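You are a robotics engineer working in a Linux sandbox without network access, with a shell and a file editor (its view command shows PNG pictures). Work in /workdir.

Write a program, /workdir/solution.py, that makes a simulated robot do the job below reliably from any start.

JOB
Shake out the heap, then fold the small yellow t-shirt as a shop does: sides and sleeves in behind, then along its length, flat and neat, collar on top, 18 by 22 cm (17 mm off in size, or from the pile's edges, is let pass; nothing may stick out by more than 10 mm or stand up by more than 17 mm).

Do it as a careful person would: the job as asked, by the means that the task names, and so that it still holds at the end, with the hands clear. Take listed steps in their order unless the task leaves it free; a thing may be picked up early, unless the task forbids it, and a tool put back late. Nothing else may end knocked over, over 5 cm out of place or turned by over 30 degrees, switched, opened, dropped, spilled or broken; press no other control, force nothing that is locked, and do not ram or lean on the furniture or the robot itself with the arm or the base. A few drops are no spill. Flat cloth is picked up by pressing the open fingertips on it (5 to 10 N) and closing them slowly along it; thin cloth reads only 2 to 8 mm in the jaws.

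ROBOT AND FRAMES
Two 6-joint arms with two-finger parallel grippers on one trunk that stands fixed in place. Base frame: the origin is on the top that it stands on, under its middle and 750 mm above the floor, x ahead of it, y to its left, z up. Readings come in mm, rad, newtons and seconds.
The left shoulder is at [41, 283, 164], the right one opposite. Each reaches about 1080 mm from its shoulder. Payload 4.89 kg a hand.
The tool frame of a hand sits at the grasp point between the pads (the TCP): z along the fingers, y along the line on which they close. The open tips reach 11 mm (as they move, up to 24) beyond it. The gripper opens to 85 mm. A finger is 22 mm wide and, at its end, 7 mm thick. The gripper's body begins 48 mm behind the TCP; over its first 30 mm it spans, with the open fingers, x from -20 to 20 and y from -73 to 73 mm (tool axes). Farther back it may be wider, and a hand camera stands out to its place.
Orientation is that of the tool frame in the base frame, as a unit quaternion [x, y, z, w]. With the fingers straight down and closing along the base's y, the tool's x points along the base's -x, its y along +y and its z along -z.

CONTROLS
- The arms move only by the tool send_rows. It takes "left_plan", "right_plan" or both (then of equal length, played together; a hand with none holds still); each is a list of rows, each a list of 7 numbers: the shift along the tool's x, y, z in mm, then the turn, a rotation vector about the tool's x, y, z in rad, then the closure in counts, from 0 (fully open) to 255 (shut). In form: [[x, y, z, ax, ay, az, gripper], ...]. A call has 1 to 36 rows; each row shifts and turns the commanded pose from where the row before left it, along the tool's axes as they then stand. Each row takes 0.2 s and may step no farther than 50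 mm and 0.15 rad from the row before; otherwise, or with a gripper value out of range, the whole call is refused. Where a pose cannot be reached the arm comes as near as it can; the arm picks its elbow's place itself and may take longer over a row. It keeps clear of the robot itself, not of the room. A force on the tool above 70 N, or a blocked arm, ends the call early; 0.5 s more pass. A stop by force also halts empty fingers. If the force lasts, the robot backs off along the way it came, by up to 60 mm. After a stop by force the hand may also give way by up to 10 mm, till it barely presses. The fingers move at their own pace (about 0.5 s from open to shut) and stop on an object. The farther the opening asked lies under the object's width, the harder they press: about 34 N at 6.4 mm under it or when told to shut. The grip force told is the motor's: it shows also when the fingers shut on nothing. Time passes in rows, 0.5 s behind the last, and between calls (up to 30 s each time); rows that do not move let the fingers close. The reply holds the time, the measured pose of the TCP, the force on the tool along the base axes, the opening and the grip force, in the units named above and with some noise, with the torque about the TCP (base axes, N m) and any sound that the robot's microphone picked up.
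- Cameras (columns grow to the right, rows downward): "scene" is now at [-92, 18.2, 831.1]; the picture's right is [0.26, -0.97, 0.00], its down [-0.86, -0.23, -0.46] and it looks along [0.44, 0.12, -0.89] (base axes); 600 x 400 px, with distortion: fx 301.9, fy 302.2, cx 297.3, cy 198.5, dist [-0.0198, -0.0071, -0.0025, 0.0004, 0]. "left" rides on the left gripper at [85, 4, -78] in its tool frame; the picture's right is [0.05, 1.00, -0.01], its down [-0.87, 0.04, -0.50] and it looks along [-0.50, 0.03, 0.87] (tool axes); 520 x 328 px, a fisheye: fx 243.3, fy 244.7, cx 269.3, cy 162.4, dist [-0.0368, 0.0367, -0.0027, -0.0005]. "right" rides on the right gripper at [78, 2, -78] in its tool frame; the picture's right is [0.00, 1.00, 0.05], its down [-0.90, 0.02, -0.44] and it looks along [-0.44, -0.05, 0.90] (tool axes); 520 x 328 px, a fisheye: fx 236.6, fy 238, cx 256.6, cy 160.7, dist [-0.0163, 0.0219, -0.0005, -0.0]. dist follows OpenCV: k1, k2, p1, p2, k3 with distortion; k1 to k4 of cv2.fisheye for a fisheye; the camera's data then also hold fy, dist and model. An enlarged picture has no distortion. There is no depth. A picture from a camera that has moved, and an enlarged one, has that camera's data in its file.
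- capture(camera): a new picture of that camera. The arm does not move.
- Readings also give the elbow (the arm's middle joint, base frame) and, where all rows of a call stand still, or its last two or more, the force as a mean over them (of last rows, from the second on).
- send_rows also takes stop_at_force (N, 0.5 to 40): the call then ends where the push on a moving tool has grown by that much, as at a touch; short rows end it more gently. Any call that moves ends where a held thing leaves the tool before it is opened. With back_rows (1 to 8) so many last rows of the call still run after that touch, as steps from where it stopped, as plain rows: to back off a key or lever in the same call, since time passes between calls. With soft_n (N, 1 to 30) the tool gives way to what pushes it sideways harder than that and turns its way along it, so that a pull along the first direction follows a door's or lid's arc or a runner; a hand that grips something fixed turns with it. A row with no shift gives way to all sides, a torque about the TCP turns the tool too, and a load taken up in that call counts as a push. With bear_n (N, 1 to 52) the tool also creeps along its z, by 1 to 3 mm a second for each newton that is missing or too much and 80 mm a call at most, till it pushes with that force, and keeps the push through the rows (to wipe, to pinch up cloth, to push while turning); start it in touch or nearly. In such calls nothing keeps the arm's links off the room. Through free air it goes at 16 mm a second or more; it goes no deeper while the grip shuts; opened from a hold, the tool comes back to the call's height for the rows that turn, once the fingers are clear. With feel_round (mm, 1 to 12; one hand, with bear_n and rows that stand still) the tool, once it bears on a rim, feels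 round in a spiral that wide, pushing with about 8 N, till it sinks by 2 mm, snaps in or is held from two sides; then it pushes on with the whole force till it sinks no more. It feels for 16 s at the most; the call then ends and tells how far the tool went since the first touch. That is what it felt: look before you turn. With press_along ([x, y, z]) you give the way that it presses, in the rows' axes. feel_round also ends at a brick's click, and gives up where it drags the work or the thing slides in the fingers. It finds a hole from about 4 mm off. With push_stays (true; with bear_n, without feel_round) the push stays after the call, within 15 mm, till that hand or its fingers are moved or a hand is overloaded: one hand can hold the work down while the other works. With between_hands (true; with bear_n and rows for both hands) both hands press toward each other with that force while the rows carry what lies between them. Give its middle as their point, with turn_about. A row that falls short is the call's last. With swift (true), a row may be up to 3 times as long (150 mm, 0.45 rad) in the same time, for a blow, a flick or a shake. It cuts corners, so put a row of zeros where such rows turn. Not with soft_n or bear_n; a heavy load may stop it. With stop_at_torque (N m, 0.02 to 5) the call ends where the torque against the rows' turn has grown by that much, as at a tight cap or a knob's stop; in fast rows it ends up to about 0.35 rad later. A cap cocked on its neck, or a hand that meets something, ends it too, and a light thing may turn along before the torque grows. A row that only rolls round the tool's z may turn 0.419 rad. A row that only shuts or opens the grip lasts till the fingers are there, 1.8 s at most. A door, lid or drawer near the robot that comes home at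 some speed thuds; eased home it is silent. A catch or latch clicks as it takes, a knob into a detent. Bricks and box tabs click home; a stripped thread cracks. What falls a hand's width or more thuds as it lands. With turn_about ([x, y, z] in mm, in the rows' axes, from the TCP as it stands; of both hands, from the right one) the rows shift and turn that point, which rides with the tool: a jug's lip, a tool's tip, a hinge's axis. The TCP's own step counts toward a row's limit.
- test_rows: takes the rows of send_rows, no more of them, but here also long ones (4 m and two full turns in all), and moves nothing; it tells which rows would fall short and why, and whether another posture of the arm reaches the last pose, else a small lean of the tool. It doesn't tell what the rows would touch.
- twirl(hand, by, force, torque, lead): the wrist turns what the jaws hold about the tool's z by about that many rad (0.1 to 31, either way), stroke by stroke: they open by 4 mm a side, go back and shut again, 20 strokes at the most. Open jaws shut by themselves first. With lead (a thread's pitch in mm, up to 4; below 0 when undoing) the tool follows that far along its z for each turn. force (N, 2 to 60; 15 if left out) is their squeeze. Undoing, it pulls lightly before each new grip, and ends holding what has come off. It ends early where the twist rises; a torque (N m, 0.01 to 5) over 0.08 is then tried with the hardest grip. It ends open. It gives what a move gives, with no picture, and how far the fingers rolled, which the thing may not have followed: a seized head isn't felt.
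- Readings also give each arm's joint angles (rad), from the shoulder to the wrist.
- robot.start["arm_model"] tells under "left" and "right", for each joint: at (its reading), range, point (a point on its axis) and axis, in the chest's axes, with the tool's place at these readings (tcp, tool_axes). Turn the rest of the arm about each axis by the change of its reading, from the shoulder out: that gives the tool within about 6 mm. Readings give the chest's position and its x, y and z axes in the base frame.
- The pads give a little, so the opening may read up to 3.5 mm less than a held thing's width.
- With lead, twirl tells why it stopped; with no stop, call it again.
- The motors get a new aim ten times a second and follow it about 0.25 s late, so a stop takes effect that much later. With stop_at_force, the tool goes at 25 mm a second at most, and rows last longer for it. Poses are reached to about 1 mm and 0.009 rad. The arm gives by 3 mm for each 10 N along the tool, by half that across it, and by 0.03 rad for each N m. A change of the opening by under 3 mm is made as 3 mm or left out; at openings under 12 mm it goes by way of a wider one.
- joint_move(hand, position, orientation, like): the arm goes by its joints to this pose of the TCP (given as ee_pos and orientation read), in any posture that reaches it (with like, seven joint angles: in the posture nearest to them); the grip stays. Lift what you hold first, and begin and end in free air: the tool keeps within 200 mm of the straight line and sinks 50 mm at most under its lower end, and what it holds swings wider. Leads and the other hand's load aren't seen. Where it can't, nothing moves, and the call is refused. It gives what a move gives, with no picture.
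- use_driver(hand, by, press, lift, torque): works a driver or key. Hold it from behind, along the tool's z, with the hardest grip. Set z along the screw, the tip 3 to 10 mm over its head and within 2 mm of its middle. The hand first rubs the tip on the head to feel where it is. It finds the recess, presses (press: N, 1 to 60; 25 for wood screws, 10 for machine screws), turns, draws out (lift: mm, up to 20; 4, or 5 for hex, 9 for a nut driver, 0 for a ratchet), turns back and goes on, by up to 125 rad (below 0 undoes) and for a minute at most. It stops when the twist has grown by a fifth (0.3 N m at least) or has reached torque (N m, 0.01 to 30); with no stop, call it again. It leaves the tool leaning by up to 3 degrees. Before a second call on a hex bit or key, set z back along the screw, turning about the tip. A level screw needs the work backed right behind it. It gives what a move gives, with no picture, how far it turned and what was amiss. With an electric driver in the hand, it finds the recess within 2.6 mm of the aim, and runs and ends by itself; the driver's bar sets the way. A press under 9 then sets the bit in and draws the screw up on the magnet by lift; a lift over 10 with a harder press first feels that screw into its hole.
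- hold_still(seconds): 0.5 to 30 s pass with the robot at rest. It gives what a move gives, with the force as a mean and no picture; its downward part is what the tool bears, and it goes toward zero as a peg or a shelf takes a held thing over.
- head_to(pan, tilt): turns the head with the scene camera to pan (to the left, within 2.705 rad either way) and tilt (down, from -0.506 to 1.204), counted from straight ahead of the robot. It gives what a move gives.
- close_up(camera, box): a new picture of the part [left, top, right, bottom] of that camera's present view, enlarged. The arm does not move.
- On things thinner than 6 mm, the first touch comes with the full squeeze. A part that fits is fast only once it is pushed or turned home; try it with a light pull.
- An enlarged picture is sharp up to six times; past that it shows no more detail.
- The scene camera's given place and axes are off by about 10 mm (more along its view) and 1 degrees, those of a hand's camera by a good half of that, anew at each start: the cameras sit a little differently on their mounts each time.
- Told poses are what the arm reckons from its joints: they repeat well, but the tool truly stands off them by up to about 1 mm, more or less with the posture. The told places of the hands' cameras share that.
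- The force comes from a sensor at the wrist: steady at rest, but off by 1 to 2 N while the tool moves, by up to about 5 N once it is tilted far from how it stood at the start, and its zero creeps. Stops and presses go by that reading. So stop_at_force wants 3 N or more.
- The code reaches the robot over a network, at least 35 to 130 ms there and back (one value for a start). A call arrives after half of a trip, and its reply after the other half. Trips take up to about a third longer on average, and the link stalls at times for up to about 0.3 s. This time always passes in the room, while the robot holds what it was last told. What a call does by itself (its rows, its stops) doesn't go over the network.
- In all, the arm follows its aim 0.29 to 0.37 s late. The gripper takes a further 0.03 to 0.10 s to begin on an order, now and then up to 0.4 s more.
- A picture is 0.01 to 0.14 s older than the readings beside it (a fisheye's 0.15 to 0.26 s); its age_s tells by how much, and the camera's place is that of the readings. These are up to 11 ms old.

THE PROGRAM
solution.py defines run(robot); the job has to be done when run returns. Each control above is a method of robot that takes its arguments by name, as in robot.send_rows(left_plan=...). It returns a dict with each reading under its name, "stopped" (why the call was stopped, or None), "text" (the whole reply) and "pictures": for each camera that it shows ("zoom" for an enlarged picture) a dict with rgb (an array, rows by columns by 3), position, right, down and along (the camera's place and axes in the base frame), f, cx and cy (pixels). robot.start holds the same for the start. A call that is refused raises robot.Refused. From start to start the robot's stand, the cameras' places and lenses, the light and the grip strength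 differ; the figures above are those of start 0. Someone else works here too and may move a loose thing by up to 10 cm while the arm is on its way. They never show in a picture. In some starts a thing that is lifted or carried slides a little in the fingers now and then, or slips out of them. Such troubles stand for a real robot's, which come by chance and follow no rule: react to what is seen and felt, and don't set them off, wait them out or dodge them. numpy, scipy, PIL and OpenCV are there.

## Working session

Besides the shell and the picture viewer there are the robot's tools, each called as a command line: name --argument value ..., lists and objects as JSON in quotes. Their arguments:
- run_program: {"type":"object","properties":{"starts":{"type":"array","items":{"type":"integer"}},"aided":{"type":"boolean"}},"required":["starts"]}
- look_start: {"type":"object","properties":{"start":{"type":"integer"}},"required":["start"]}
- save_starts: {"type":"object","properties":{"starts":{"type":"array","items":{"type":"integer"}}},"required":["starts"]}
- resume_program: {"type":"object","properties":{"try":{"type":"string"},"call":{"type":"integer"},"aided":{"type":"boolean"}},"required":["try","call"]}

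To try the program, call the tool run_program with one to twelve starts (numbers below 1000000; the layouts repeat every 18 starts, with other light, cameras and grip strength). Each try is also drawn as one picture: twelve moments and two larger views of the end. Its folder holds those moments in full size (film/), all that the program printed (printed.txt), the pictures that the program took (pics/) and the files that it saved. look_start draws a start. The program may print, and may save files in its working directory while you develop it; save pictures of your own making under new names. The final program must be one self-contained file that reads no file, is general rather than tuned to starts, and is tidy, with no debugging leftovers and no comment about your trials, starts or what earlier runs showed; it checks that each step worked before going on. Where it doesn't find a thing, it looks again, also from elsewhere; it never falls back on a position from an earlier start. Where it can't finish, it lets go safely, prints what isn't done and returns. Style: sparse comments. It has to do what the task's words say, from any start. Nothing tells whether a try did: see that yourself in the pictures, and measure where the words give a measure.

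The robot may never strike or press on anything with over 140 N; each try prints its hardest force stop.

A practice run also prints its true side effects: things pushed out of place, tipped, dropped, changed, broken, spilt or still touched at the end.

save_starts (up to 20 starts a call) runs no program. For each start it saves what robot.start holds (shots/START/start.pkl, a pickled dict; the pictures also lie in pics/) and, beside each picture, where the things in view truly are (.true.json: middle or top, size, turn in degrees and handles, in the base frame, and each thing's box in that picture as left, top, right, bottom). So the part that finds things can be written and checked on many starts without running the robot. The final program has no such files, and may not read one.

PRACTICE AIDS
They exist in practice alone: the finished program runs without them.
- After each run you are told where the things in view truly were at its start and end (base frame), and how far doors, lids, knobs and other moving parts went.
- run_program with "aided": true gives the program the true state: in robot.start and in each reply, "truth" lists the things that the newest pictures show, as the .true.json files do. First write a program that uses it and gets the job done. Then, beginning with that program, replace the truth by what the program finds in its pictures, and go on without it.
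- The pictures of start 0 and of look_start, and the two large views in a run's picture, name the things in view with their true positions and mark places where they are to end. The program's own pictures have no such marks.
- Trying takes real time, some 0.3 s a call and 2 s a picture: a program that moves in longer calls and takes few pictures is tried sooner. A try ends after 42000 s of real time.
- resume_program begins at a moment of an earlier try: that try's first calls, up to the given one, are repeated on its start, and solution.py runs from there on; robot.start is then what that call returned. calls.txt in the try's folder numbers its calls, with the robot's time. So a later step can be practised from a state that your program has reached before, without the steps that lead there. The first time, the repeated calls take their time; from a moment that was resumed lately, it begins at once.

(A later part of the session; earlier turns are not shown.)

View /workdir/m1.png

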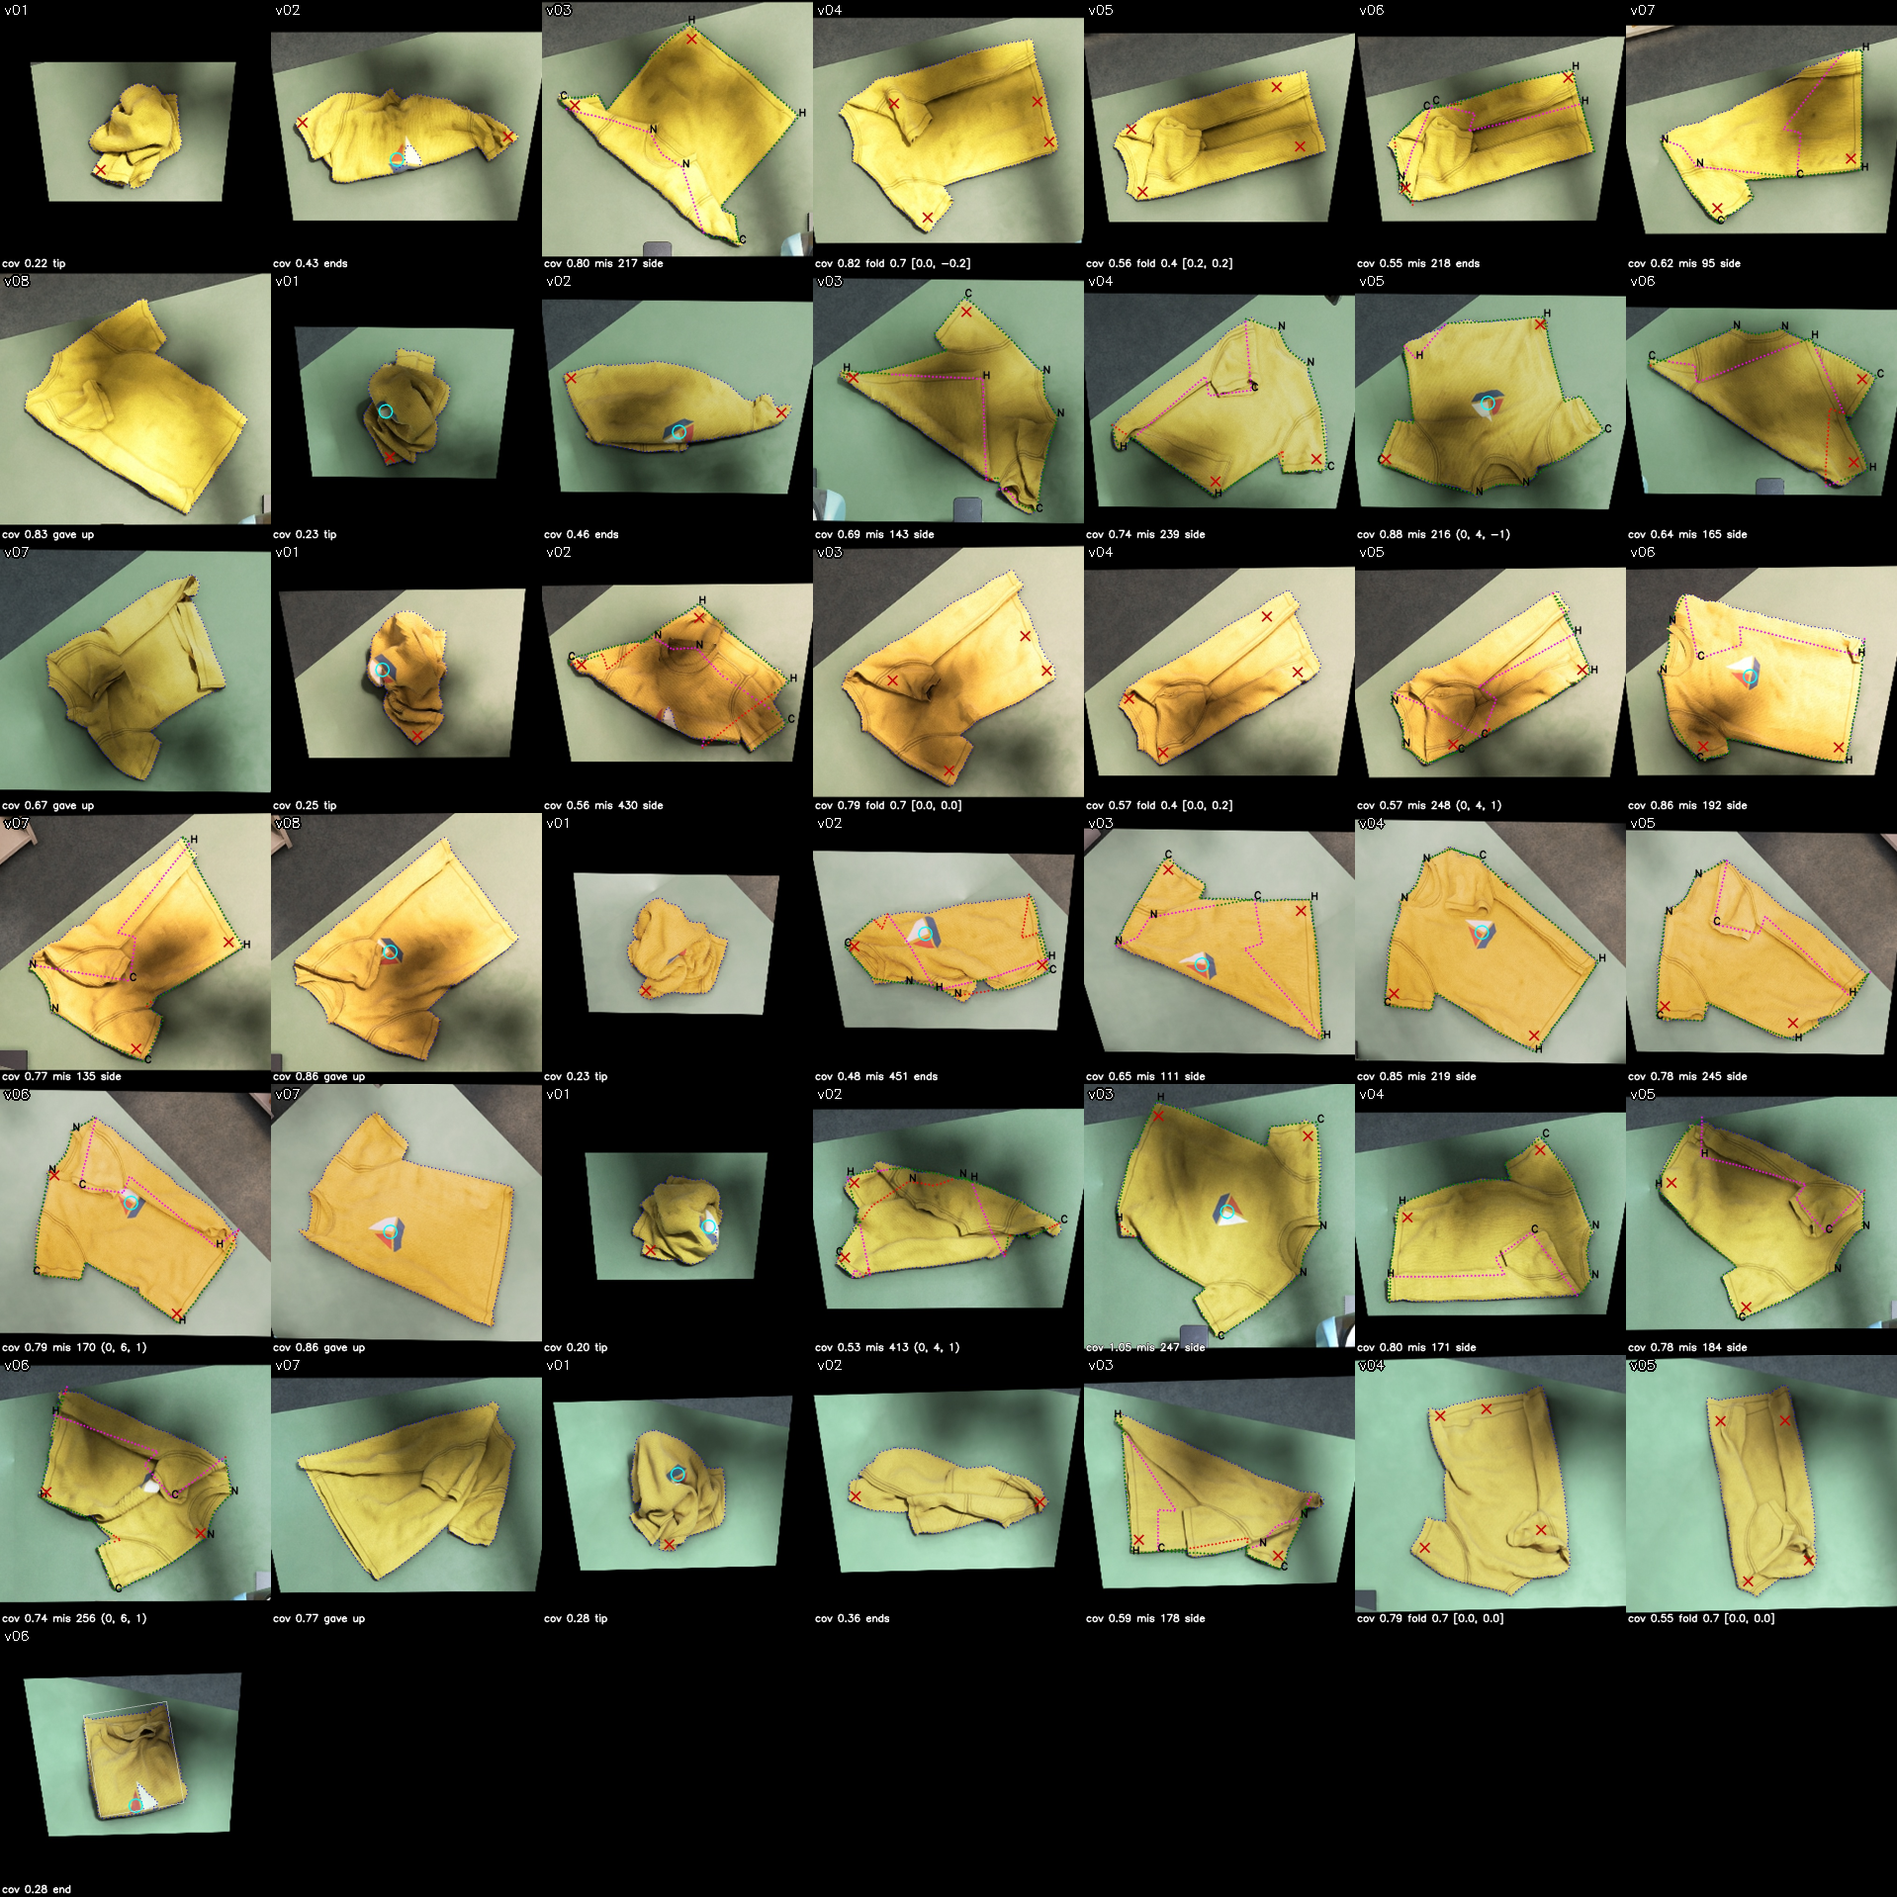

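```bash
cd /workdir && wc -l dev/*.py && cat dev/build.sh && cat dev/a_core.py
```

```text
   435 dev/a_core.py
   208 dev/b_shirt.py
    46 dev/base.py
   269 dev/c_bench.py
    19 dev/cam.py
   435 dev/d_job.py
    46 dev/dbg.py
    20 dev/draw.py
    17 dev/e1.py
    16 dev/e2.py
    68 dev/e3.py
    40 dev/e4.py
    28 dev/ecommon.py
     5 dev/ed.py
    41 dev/fake.py
    40 dev/kin.py
    19 dev/lk.py
    17 dev/mont.py
   316 dev/old_core.py
    24 dev/t1.py
    23 dev/t2.py
    15 dev/t3.py
     8 dev/util.py
     6 dev/var.py
  2161 total
cd /workdir; cat dev/a_core.py dev/b_shirt.py dev/c_bench.py dev/d_job.py dev/draw.py dev/dbg.py dev/var.py > solution.py
"""Shakes a heaped t-shirt out and folds it as a shop does."""
import itertools

import cv2
import numpy as np
from scipy import ndimage
from scipy.optimize import least_squares
from scipy.spatial import cKDTree
from scipy.spatial.transform import Rotation as Rot

HANDS = ("left", "right")
OTHER = {"left": "right", "right": "left"}
SIDE = {"left": 1.0, "right": -1.0}
ROW_TIME = 0.2
MOST_ROWS = 36
FULL_OPENING = 85.0
TIP = 24.0
UP = np.array([0.0, 0.0, 1.0])


class Setback(Exception):
    """A step did not work; the shirt is put down and looked at again."""


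def unit(v):
    v = np.asarray(v, float)
    return v / max(np.linalg.norm(v), 1e-9)


def norm(v):
    return np.linalg.norm(v, axis=-1)


def perp(v):
    return np.array([-v[1], v[0]])


def heading(angle):
    return np.array([np.cos(angle), np.sin(angle)])


def angle_of(v):
    return float(np.arctan2(v[1], v[0]))


def wrap(angle, period=2 * np.pi):
    return (angle + period / 2) % period - period / 2


def at(xy, z):
    return np.array([xy[0], xy[1], z], float)


def spaced(polygon, step):
    """Points at even steps round a closed polygon."""
    ring = np.vstack([polygon, polygon[:1]])
    run = np.r_[0, np.cumsum(norm(np.diff(ring, axis=0)))]
    marks = np.linspace(0, run[-1], max(int(run[-1] / step), 8), endpoint=False)
    return np.stack([np.interp(marks, run, column) for column in ring.T], 1)


# ---------------------------------------------------------------- arms

YAW, LEAN, OPENING, SECONDS = 3, slice(4, 6), 6, 7
MAST = np.linspace([10.0, 0.0, 0.0], [-40.0, 0.0, 850.0], 18)
MAST_RADII = np.full(len(MAST), 50.0)
CLEARANCE = 15.0


def pose(xy, z, yaw, lean=(0.0, 0.0), opening=0.0, seconds=0.0):
    """Fingertips at (xy, z), closing at right angles to `yaw`.

    `lean` (rad) points the fingers that way from straight down; `seconds` is the least time to get there.
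    """
    return np.array([xy[0], xy[1], z, yaw, lean[0], lean[1], opening, seconds], float)


def moved(old, by=(0.0, 0.0), up=0.0, opening=None, seconds=0.0):
    return pose(old[:2] + by, old[2] + up, old[YAW], old[LEAN], old[OPENING] if opening is None else opening, seconds)


def tool_frames(poses):
    """TCP places and turns of an array of poses."""
    swing = Rot.from_rotvec(np.stack([poses[:, 5], -poses[:, 4], np.zeros(len(poses))], 1))
    turns = swing * Rot.from_rotvec(poses[:, YAW, None] * UP) * Rot.from_quat([0, 1, 0, 0])
    return poses[:, :3] - turns.apply(TIP * UP), turns


class Arm:
    """Joint angles and a hull of spheres for the elbow-up posture."""

    UPPER, FORE, ASIDE, WRIST, HAND = 425.0, 392.0, 134.0, 100.0, 242.0
    BEND = (0.35, 2.8)
    HAND_SPHERES = np.array([(0, 0, -265, 46), (0, 0, -210, 44), (0, 0, -160, 42), (0, 0, -110, 42),
                             (0, 42, -65, 26), (0, -42, -65, 26), (0, 0, -25, 28), (0, 0, 8, 18),
                             (82, 0, -88, 28), (58, 0, -112, 20)], float)

    def __init__(self, hand, model, chest):
        self.side = SIDE[hand]
        self.base = np.array(model["point"][0]) + chest
        self.range = np.array(model["range"])[[0, 1, 3, 6]]
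        self.range[2] = self.BEND

    def bearing(self, xy):
        reach = np.asarray(xy)[..., :2] - self.base[:2]
        aside = np.arcsin(np.minimum(self.ASIDE / norm(reach), 1))
        return np.arctan2(reach[..., 1], reach[..., 0]) + self.side * aside

    def posture(self, poses):
        """Gives the least room (rad) to any joint's end, and the spheres' middles and radii."""
        tcp, turns = tool_frames(poses)
        axes = turns.as_matrix()
        wrist = tcp - self.HAND * axes[:, :, 2]
        bearing = self.bearing(wrist)
        out = np.stack([np.cos(bearing), np.sin(bearing), 0 * bearing], 1)
        across = np.cross(UP, out)
        link = np.cross(axes[:, :, 2], across)
        square = norm(link)
        link /= square[:, None]
        knuckle = wrist - self.WRIST * link
        r, h = ((knuckle - self.base) * out).sum(1), knuckle[:, 2] - self.base[2]
        bend = np.arccos(np.clip((r * r + h * h - self.UPPER ** 2 - self.FORE ** 2) / (2 * self.UPPER * self.FORE), -1, 1))
        lift = np.arctan2(r, h) - np.arctan2(self.FORE * np.sin(bend), self.UPPER + self.FORE * np.cos(bend))
        roll = np.arctan2((np.cross(axes[:, :, 2], link) * axes[:, :, 0]).sum(1), -(link * axes[:, :, 0]).sum(1))
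        roll = poses[:, YAW] - bearing + wrap(roll - poses[:, YAW] + bearing)
        angles = np.stack([bearing, lift, bend, roll], 1)
        room = min((angles - self.range[:, 0]).min(), (self.range[:, 1] - angles).min(),
                   square.min() - 0.4, (r.min() - 60) / 300)

        inward = -self.side * across
        shoulder = self.base + self.ASIDE * inward
        elbow = shoulder + self.UPPER * (np.sin(lift)[:, None] * out + np.cos(lift)[:, None] * UP)
        links = [(self.base + 0 * inward, shoulder + 15 * inward, 3, 62), (shoulder, elbow, 8, 54),
                 (elbow + 15 * inward, elbow - self.ASIDE * inward, 3, 62),
                 (elbow - self.ASIDE * inward, knuckle - self.ASIDE * inward, 8, 48),
                 (knuckle - self.ASIDE * inward, knuckle, 3, 48), (knuckle - 20 * link, wrist, 3, 46)]
        middles = [a + s * (b - a) for a, b, count, _ in links for s in np.linspace(0, 1, count)]
        middles += [tcp + axes @ sphere[:3] for sphere in self.HAND_SPHERES]
        radii = [radius for _, _, count, radius in links for _ in range(count)] + list(self.HAND_SPHERES[:, 3])
        return room, np.stack(middles, 1), np.array(radii)


def gap(middles_a, radii_a, middles_b, radii_b):
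    squares = ((middles_a ** 2).sum(-1)[:, :, None] + (middles_b ** 2).sum(-1)[:, None]
               - 2 * middles_a @ middles_b.transpose(0, 2, 1))
    return (np.sqrt(np.maximum(squares.min(0), 0)) - radii_a[:, None] - radii_b).min() - CLEARANCE


class Rig:
    """Moves the hands along ways: for each hand, an equally long list of poses."""

    def __init__(self, robot):
        self.robot = robot
        self.reading = robot.start
        chest = np.array(robot.start["chest position"])
        self.arm = {h: Arm(h, robot.start["arm_model"][h], chest) for h in HANDS}
        self.pose = {h: self.measured(h) for h in HANDS}

    def measured(self, hand):
        turn = Rot.from_quat(self.reading[hand + "_orientation"])
        along = turn.apply(UP)
        tip = self.reading[hand + "_ee_pos"] + TIP * along
        lean = unit(along[:2]) * np.arccos(np.clip(-along[2], -1, 1))
        yaw = angle_of((Rot.from_rotvec([-lean[1], lean[0], 0]) * turn).apply([-1, 0, 0]))
        joints = self.reading[hand + "_joint angles"]
        wound = SIDE[hand] * (joints[6] - joints[0])
        return pose(tip, tip[2], wound + wrap(yaw - wound), lean, min(self.width(hand), FULL_OPENING))

    def force(self, hand):
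        return np.array(self.reading[hand + "_ft_force"], float)

    def width(self, hand):
        return self.reading[hand + "_width"]

    def hull(self, hand, keys):
        """The room that one arm has on its way through these poses, and its spheres on that way."""
        steps = np.linspace(0, len(keys) - 1, 3 * len(keys) - 2)[1:]
        poses = np.stack([np.interp(steps, np.arange(len(keys)), column) for column in np.transpose(keys)], 1)
        joint_room, middles, radii = self.arm[hand].posture(poses)
        n = len(Arm.HAND_SPHERES)
        room = 300 * (joint_room - 0.05)
        if room > 0:
            room = min(room, gap(middles, radii, MAST[None], MAST_RADII),
                       gap(middles[:, -n:], radii[-n:], middles[:, :11], radii[:11]))
        return room, middles, radii

    def room(self, ways, start=None):
        """How far (about mm) the ways keep from joint ends and from the robot itself; under 0 they can't be gone."""
        start = start or self.pose
        count = len(next(iter(ways.values())))
        spheres, least = [], np.inf
        for h in HANDS:
            room, *hull = self.hull(h, [start[h], *ways.get(h, [start[h]] * count)])
            if room < 0:
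                return room
            spheres, least = spheres + hull, min(least, room)
        return min(least, gap(*spheres))

    def rows(self, hand, poses):
        poses = np.array([self.pose[hand], *poses])
        tcp, turns = tool_frames(poses)
        back = turns[:-1].inv()
        closure = np.clip(np.round(255 * (1 - poses[1:, OPENING] / FULL_OPENING)), 0, 255)
        return np.column_stack([back.apply(np.diff(tcp, axis=0)), (back * turns[1:]).as_rotvec(), closure]).tolist()

    def play(self, paths, **options):
        """Sends one pose a row; tells why the call was stopped, if it was."""
        for first in range(0, len(next(iter(paths.values()))), MOST_ROWS):
            part = {h: path[first:first + MOST_ROWS] for h, path in paths.items()}
            self.reading = self.robot.send_rows(**{h + "_plan": self.rows(h, p) for h, p in part.items()}, **options)
            stopped = self.reading["stopped"]
            for h, poses in part.items():
                aim, got = moved(poses[-1]), self.measured(h)
                astray = norm(got[:3] - aim[:3]) > 12 or abs(wrap(got[YAW] - aim[YAW])) > 0.1
                if astray and "bear_n" not in options:
                    stopped = stopped or f"the {h} hand fell short of its aim"
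                self.pose[h] = aim
            if stopped or "bear_n" in options:
                for h in part:
                    self.pose[h] = moved(self.measured(h), opening=self.pose[h][OPENING])
            if stopped:
                return stopped
        return None

    def go(self, ways, speed=240.0, spin=1.8, ramp=0.3, **options):
        """Spreads the ways over rows, easing in and out."""
        keys = {h: np.array([self.pose[h], *way]) for h, way in ways.items()}
        spans = 1e-3
        for k in keys.values():
            d = np.diff(k, axis=0)
            for seconds in (norm(d[:, :3]) / speed, norm(d[:, 3:6]) / spin, k[1:, SECONDS]):
                spans = np.maximum(spans, seconds)
        marks = np.r_[0, np.cumsum(spans)]
        count = int(np.ceil((marks[-1] + min(ramp, marks[-1])) / ROW_TIME - 1e-6))
        middle = (np.arange(count) + 0.5) * ROW_TIME
        pace = np.minimum(1, np.minimum(middle, middle[::-1]) / max(ramp, 1e-3))
        times = np.cumsum(pace) / pace.sum() * marks[-1]
        paths = {h: np.stack([np.interp(times, marks, column) for column in k.T], 1) for h, k in keys.items()}
        rows = np.vstack([self.rows(h, path) for h, path in paths.items()])
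        if norm(rows[:, :3]).max() > 49.5 or norm(rows[:, 3:6]).max() > 0.148:
            options["swift"] = True
        stopped = self.play(paths, **options)
        if stopped and not ("stop_at_force" in options and "force" in stopped):
            raise Setback(stopped)
        return stopped


# ---------------------------------------------------------------- pictures

def project(pic, points):
    d = np.asarray(points, float) - pic["position"]
    depth = np.maximum(d @ pic["along"], 1e-6)
    a, b = d @ pic["right"] / depth, d @ pic["down"] / depth
    k = pic.get("dist")
    if k is not None and pic.get("model") == "fisheye":
        r = np.hypot(a, b) + 1e-12
        t = np.arctan(r)
        gain = t * (1 + k[0] * t ** 2 + k[1] * t ** 4 + k[2] * t ** 6 + k[3] * t ** 8) / r
        a, b = a * gain, b * gain
    elif k is not None:
        r2 = np.minimum(a * a + b * b, 3.0)
        gain = 1 + k[0] * r2 + k[1] * r2 ** 2 + k[4] * r2 ** 3
        a, b = (a * gain + 2 * k[2] * a * b + k[3] * (r2 + 2 * a * a),
                b * gain + k[2] * (r2 + 2 * b * b) + 2 * k[3] * a * b)
    return np.stack([pic["f"] * a + pic["cx"], pic.get("fy", pic["f"]) * b + pic["cy"]], -1)


def ray(pic, pixels):
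    """Sight lines of an enlarged (undistorted) picture."""
    pixels = np.asarray(pixels, float)
    a = (pixels[..., :1] - pic["cx"]) / pic["f"]
    b = (pixels[..., 1:] - pic["cy"]) / pic.get("fy", pic["f"])
    return pic["along"] + a * pic["right"] + b * pic["down"]


def on_plane(pic, pixels, point, normal=UP):
    d = ray(pic, pixels)
    return pic["position"] + d * (((point - pic["position"]) @ normal) / (d @ normal))[..., None]


class Grid:
    """A map of the table seen from above: x grows upward, y to the left."""

    def __init__(self, cell, x=(-250.0, 900.0), y=(-700.0, 700.0)):
        self.cell = cell
        self.corner = np.array([x[1], y[1]])
        self.xy = np.stack(np.meshgrid(np.arange(x[1], x[0], -cell), np.arange(y[1], y[0], -cell),
                                       indexing="ij"), -1)
        self.shape = self.xy.shape[:2]

    def pixel(self, xy):
        return ((self.corner - np.asarray(xy)[..., :2]) / self.cell)[..., ::-1]

    def place(self, pixels):
        return self.corner - np.asarray(pixels, float)[..., ::-1] * self.cell

    def view(self, pic, z):
        uv = project(pic, np.dstack([self.xy, np.full(self.shape, z)])).astype(np.float32)
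        return cv2.remap(np.ascontiguousarray(pic["rgb"]), uv[..., 0], uv[..., 1], cv2.INTER_LINEAR)

    def sample(self, field, xy):
        uv = self.pixel(xy)
        flat = uv.reshape(-1, 2)
        return ndimage.map_coordinates(field, [flat[:, 1], flat[:, 0]], order=1, mode="nearest").reshape(uv.shape[:-1])

    def fill(self, polygon):
        mask = np.zeros(self.shape, np.uint8)
        cv2.fillPoly(mask, [np.round(self.pixel(polygon) * 16).astype(np.int32)], 1, shift=4)
        return mask > 0

    def depth(self, mask):
        """Distance to the mask's edge in mm, negative outside."""
        inside = cv2.distanceTransform(mask.astype(np.uint8), cv2.DIST_L2, 5)
        outside = cv2.distanceTransform((~mask).astype(np.uint8), cv2.DIST_L2, 5)
        return np.where(mask, inside - 0.5, 0.5 - outside) * self.cell

    def outline(self, mask):
        contours, _ = cv2.findContours(mask.astype(np.uint8), cv2.RETR_EXTERNAL, cv2.CHAIN_APPROX_NONE)
        return self.place(max(contours, key=cv2.contourArea)[:, 0])


def channels(rgb, blur):
    return cv2.split(cv2.GaussianBlur(rgb.astype(np.float32), (0, 0), blur) + 6)


def yellowness(rgb, blur=0.7):
    r, _, b = (c + 60 * np.clip((c - 206) / 55, 0, 1) ** 3 for c in channels(rgb, blur))  # undoes the glare
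    return (r - b) / (r + b)


def greenness(rgb, blur=1.5):
    r, g, b = channels(rgb, blur)
    return (2 * g - r - b) / (2 * g + r + b)


def disc(radius):
    return cv2.getStructuringElement(cv2.MORPH_ELLIPSE, (2 * int(radius) + 1,) * 2)


def opened(mask, radius):
    return cv2.morphologyEx(mask.astype(np.uint8), cv2.MORPH_OPEN, disc(radius)) > 0


def closed(mask, radius):
    return cv2.morphologyEx(mask.astype(np.uint8), cv2.MORPH_CLOSE, disc(radius)) > 0


def main_blob(mask, within):
    """The connected part of the mask that covers most of `within`."""
    labels, count = ndimage.label(mask)
    sizes = np.bincount(labels[within], minlength=count + 1)
    sizes[0] = 0
    return (labels == sizes.argmax()) & (sizes.max() > 0)


def find_table(pic, z):
    """The table top as a convex polygon, and its yellowness."""
    grid = Grid(4.0)
    rgb = grid.view(pic, z)
    green, yellow, seen = greenness(rgb), yellowness(rgb), rgb.any(2)
    reach = norm(grid.xy)
    near = seen & (reach > 90) & (reach < 260)
    tone = np.median(yellow[near])
    cloth = yellow > tone + 0.16
    level = np.median(green[near & ~cloth])
    floor = np.percentile(green[seen & ~cloth & (grid.xy[..., 0] > 300)], 20)
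    top = (green > floor + 0.55 * (level - floor)) & seen & (yellow > tone - 0.1)
    top = main_blob(opened(closed(opened(top | cloth, 2), 2), 9), near)
    return cv2.convexHull(grid.outline(top).astype(np.float32))[:, 0].astype(float), tone


def local_mean(values, mask, sigma):
    weight = cv2.GaussianBlur(mask.astype(np.float32), (0, 0), sigma)
    total = cv2.GaussianBlur((values * mask).astype(np.float32), (0, 0), sigma)
    return (total + 1e-3 * values[mask].mean()) / (weight + 1e-3)


def find_cloth(rgb, tone, within):
    """The yellow thing that covers most of `within`, its edge set halfway between cloth and table."""
    yellow = yellowness(rgb)
    r, g, b = channels(rgb, 0.5)
    least = tone + np.interp(r, (232, 250), (0.16, 0.1))
    rough = main_blob(closed(opened((yellow > least) & (r > 30), 1), 2), within)
    core = cv2.erode(rough.astype(np.uint8), disc(2)) > 0
    if core.sum() < 50:
        return np.zeros_like(rough)
    near = cv2.dilate(rough.astype(np.uint8), disc(3)) > 0
    bare = ~near & (np.abs(yellow - tone) < 0.16) & rgb.any(2)
    excess = r - b * local_mean(r / b, bare, 6)
    fine = core | (near & (excess > 0.5 * local_mean(excess, core, 3)))
    cloth = ndimage.binary_fill_holes(main_blob(opened(fine, 1), core))
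    bays = opened(ndimage.binary_fill_holes(closed(cloth, 22)) & ~cloth & within, 2)
    blue = opened(bays & (b > 1.05 * g), 1)
    return ndimage.binary_fill_holes(closed(cloth | main_blob(bays, blue), 3)) if blue.sum() > 20 else cloth


def find_print(rgb, cloth, least):
    """The pixels of the chest print: a patch within the cloth that is not yellow."""
    inner = cv2.erode(cloth.astype(np.uint8), disc(2)) > 0
    if not inner.any():
        return inner
    r, g, b = channels(rgb, 0.7)
    blue, red = np.log(b / g), np.log(r / g)
    blue, red = blue - np.median(blue[inner]), red - np.median(red[inner])
    patch = opened(inner & ((blue > 0.55) | ((red > 0.3) & (blue > 0.2))), 1)
    patch = main_blob(closed(patch, 4), inner)
    coloured = patch & (((red > 0.3) & (blue > 0.2)) | (b > 1.05 * g))
    return patch & (coloured.sum() >= least)


def fingertip_offset(pic, tcp, turn):
    """By how many pixels the shut fingertips show off the place where they should."""
    def block(x, y, z):
        corners = [(i * x, j * y, k) for i in (-1, 1) for j in (-1, 1) for k in z]
        return cv2.convexHull(np.round((project(pic, tcp + turn.apply(corners)) - tip + half) * 16).astype(np.int32))

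    tip = project(pic, tcp + turn.apply(TIP * UP))
    scale = pic["f"] / norm(tcp - pic["position"])
    half = int(32 * scale)
    pads, backs = np.zeros((2, 2 * half + 1, 2 * half + 1), np.uint8)
    cv2.fillConvexPoly(pads, block(11, 6.5, (-14, TIP)), 1, shift=4)
    cv2.fillConvexPoly(backs, block(7.5, 13, (-40, 19.5)), 1, shift=4)
    shape = pads | backs
    rim = cv2.dilate(shape, disc(6 * scale)) - shape
    pattern = (shape / shape.sum() - rim / rim.sum()).astype(np.float32)
    green = greenness(pic["rgb"], 0.8)
    r, g, b = channels(pic["rgb"], 0.8)
    v, u = np.indices(green.shape)
    around = np.hypot(u - tip[0], v - tip[1]) < 70 * scale
    table = np.percentile(green[around], 70)
    steel = np.percentile(green[around], 8)
    grey = np.clip((table - green) / (table - steel), 0, 1).astype(np.float32)
    match = np.where(around, cv2.filter2D(grey, -1, pattern), -1)
    row, column = np.unravel_index(match.argmax(), match.shape)
    return np.array([column, row]) - tip, match.max()
```

```bash
cd /workdir && cat dev/b_shirt.py
```

```text
# ---------------------------------------------------------------- the shirt's outline

# Half of the flat pattern in mm: across from the middle, and up from the hem.
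HALF = np.array([(152, 0), (153, 125), (154, 250), (190, 234), (241, 313), (130, 379), (51, 424)], float)
PATTERN = np.vstack([HALF, [(0, 409)], HALF[::-1] * (-1, 1), [(0, 0)]])
HEM, WAIST, ARMPIT, CUFF_LOW, CUFF_TOP, SHOULDER, NECK = range(7)
NAPE = 7
PATTERN_MIDDLE = np.array([0.0, 215.0])
PRINT_AT = np.array([0.0, 250.0])
STEP = 8.0


def vertex(part, side):
    return part if side > 0 else 2 * NAPE - part


def turned(points, angle):
    c, s = np.cos(angle), np.sin(angle)
    return points @ np.array([[c, s], [-s, c]])


def area_of(polygon):
    return cv2.contourArea(polygon.astype(np.float32), True)


def normals_of(ring, span=1):
    along = np.roll(ring, -span, 0) - np.roll(ring, span, 0)
    return along[:, ::-1] * (1, -1) / np.maximum(norm(along), 1e-9)[:, None]


def edge_weights():
    """Rows that mix the pattern's vertices into evenly spaced points of its edge."""
    run = np.r_[0, np.cumsum(norm(np.roll(PATTERN, -1, 0) - PATTERN))]
    marks = np.arange(STEP / 2, run[-1], STEP)
    return np.stack([np.interp(marks, run, np.r_[column, column[0]]) for column in np.eye(len(PATTERN))], 1)


def stiffness():
    """Inverse covariance of the vertices' shifts: the body warps smoothly, the sleeves more freely."""
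    apart = norm(PATTERN[:, None] - PATTERN)
    cuff = (np.abs(PATTERN[:, 0]) > 170).astype(float)
    spread = (30 ** 2 * np.exp(-(apart / 450) ** 2) + 7 ** 2 * np.exp(-(apart / 130) ** 2)
              + 14 ** 2 * np.outer(cuff, cuff) * (apart < 150) + np.diag(4 ** 2 + 9 ** 2 * cuff))
    return np.kron(np.linalg.inv(spread), np.eye(2))


EDGE = edge_weights()
STIFFNESS = stiffness()


class Sight:
    """The shirt as it lies in one picture."""

    def __init__(self, grid, rgb, mask):
        self.grid, self.rgb, self.mask = grid, rgb, mask
        self.depth = grid.depth(mask)
        ring = ndimage.gaussian_filter1d(grid.outline(mask), 1.0, axis=0, mode="wrap")
        ring = spaced(ring if area_of(ring) > 0 else ring[::-1], STEP / 2)
        self.normals = normals_of(ring, 2)
        self.ring = ring + self.normals * grid.cell / 2
        self.middle = grid.xy[mask].mean(0)
        self.cover = mask.sum() * grid.cell ** 2 / area_of(PATTERN)
        patch = find_print(rgb, mask, 120 / grid.cell ** 2)
        self.print = grid.xy[patch].mean(0) if patch.any() else None

    def inside(self, points):
        return self.grid.sample(self.depth, points)

    def nearest(self, point, depth):
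        """The closest place that lies so deep within the outline."""
        places = self.grid.xy[self.depth >= min(depth, self.depth.max())]
        return places[norm(places - point).argmin()]

    def creases(self):
        """Long straight stretches of the outline, as (point, inward normal)."""
        found = []
        for angle in np.radians(np.arange(0, 360, 2)):
            out = heading(angle)
            reach = self.ring @ out
            on = (reach > reach.max() - 22) & (self.normals @ out > 0.9)
            if on.sum() * STEP / 2 > 90:
                level = np.median(reach[on])
                found.append((np.exp(-((reach[on] - level) / 6) ** 2).sum(), angle, level))
        kept = []
        for _, angle, level in sorted(found, reverse=True):
            if all(abs(wrap(angle - other)) > 0.4 for other, _ in kept):
                kept.append((angle, level))
        return [(heading(angle) * (level + 3), -heading(angle)) for angle, level in kept[:4]]


def mirrored(points, vectors, crease):
    """Folds what lies beyond the crease back over it."""
    if crease is None:
        return points, vectors, np.zeros(points.shape[:-1], bool)
    origin, inward = crease
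    depth = (points - origin) @ inward
    over = depth < 0
    return (points - 2 * (depth * over)[..., None] * inward,
            vectors - 2 * ((vectors @ inward) * over)[..., None] * inward, over)


class Fit:
    """The pattern, flat or folded once, bent to match an outline."""

    def __init__(self, sight, place, angle, crease):
        self.sight, self.crease = sight, crease
        self.rigid = turned(PATTERN - PATTERN_MIDDLE, angle) + place
        self.flat = self.rigid.copy()
        ring, normals = sight.ring[::2], sight.normals[::2]
        on_crease = np.zeros(len(ring), bool)
        if crease is not None:
            on_crease = ((ring - crease[0]) @ crease[1] < 16) & (normals @ crease[1] < -0.75)
        seen = np.hstack([ring, 22 * normals])
        for slack in (30, 22, 16, 12, 10):
            self.bend(seen[~on_crease], slack)
        points, outward, _ = self.edge()
        marks = np.hstack([points, 22 * outward])
        misses = cKDTree(marks).query(seen)[0]
        polygon = self.flat.astype(np.float32)
        for i in np.flatnonzero(on_crease):
            misses[i] = min(misses[i], 4 + max(0, -cv2.pointPolygonTest(polygon, tuple(ring[i]), True)))
        shift = (self.flat - self.rigid).ravel()
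        self.matched = cKDTree(seen).query(marks)[0] < 14
        self.misfit = (STEP * (1 - np.exp(-(misses / 15) ** 2)).sum()
                       + STEP * np.clip((-sight.inside(points) - 4) / 12, 0, 2).sum() + 4 * shift @ STIFFNESS @ shift)
        if sight.print is not None:
            expected = mirrored(turned(PRINT_AT - PATTERN_MIDDLE, angle) + place, np.zeros(2), crease)[0]
            self.misfit += 3 * np.clip(norm(expected - sight.print) - 35, 0, 100)

    def edge(self):
        points = EDGE @ self.flat
        return mirrored(points, normals_of(points), self.crease)

    def bend(self, seen, slack):
        points, outward, _ = self.edge()
        apart, index = cKDTree(np.hstack([points, 22 * outward])).query(seen)
        errors = ((seen[:, :2] - points[index]) * outward[index]).sum(1)
        weights = np.exp(-(apart / (1.5 * slack)) ** 2)
        depth = self.sight.inside(points)
        off = np.flatnonzero(depth < -3)
        index, errors = np.r_[index, off], np.r_[errors, depth[off]]
        weights = np.r_[weights, np.exp(-(depth[off] / (2.5 * slack)) ** 2)] / 8 ** 2
        J = (EDGE[index][:, :, None] * normals_of(EDGE @ self.flat)[index][:, None]).reshape(len(index), -1)
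        shift = (self.flat - self.rigid).ravel()
        step = np.linalg.solve((J.T * weights) @ J + STIFFNESS, (J.T * weights) @ errors - STIFFNESS @ shift)
        self.flat = self.flat + step.reshape(-1, 2)

    def point(self, part, side):
        return mirrored(self.flat[vertex(part, side)], np.zeros(2), self.crease)[0]

    def axes_at(self, part, side):
        """The pattern's outward and upward directions as they lie at that vertex."""
        i = vertex(part, side)
        axes = turned(np.array([(side, 0.0), (0.0, 1.0)]), angle_of(self.flat[NAPE] - self.flat[-1]) - np.pi / 2)
        return mirrored(self.flat[[i, i]], axes, self.crease)[1]

    def sleeve_error(self, side):
        """How far the cuff lies from where it would if the sleeve were spread."""
        shift = self.flat - self.rigid
        return norm(shift[vertex(CUFF_TOP, side)] - shift[[vertex(part, side) for part in (ARMPIT, NECK)]].mean(0))

    def shows(self, spot, radius):
        """The share of the pattern's edge round that spot which is seen in the outline."""
        return self.matched[norm(EDGE @ PATTERN - spot) < radius].mean()

    def single(self, spot, near_crease=50.0):
        """Whether no other part of the shirt lies on or under the edge at that spot."""
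        if self.crease is None:
            return True
        point = (EDGE @ self.flat)[norm(EDGE @ PATTERN - spot).argmin()]
        twin = point - 2 * ((point - self.crease[0]) @ self.crease[1]) * self.crease[1]
        return norm(twin - point) < near_crease or cv2.pointPolygonTest(self.flat.astype(np.float32), tuple(twin), True) < -30


def rough_poses(sight, crease, count=6):
    """Promising (place, angle) of the pattern, by sliding its edge over the outline unfolded at the crease."""
    cell, bins, span, pad = 8.0, 24, 34, 36
    steps = np.arange(-span - pad, span + pad + 1) * cell
    places = sight.middle + np.stack(np.meshgrid(steps, steps, indexing="ij"), -1)
    usable = np.ones(len(sight.ring), bool)
    if crease is not None:
        usable = ((sight.ring - crease[0]) @ crease[1] > 16) | (sight.normals @ crease[1] > -0.75)
    folded = mirrored(places, places, crease)[0]
    apart, index = cKDTree(sight.ring[usable]).query(folded, distance_upper_bound=50)
    facing = mirrored(places, np.vstack([sight.normals[usable], (0, 0)])[index], crease)[1]
    outside = np.clip((-sight.inside(folded) - 12) / 25, 0, 1.5)
    maps = [(np.exp(-(apart / 16) ** 2) * np.maximum(facing @ heading(2 * np.pi * b / bins), 0) ** 4
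             - outside).astype(np.float32) for b in range(bins)]
    edge = (EDGE @ PATTERN - PATTERN_MIDDLE)[::2]
    angles = np.radians(np.arange(0, 360, 6))
    scores = np.zeros((len(angles), 2 * span + 1, 2 * span + 1), np.float32)
    for score, angle in zip(scores, angles):
        points = turned(edge, angle)
        outward = normals_of(points)
        which = np.round(np.arctan2(outward[:, 1], outward[:, 0]) * bins / (2 * np.pi)).astype(int) % bins
        for (i, j), b in zip(np.round(points / cell).astype(int) + pad, which):
            score += maps[b][i:i + 2 * span + 1, j:j + 2 * span + 1]
    scores -= 100 * mirrored(places, places, crease)[2][pad:-pad, pad:-pad]
    peaks = np.argwhere(scores == ndimage.maximum_filter(scores, (5, 9, 9), mode=("wrap", "nearest", "nearest")))
    peaks = peaks[np.argsort(-scores[tuple(peaks.T)])[:count]]
    return [(places[i + pad, j + pad], angles[a]) for a, i, j in peaks]


def best_fit(sight, creases):
    fits = [Fit(sight, place, angle, crease) for crease in creases for place, angle in rough_poses(sight, crease)]
    return min(fits, key=lambda fit: fit.misfit + 40 * (fit.crease is not None))
```

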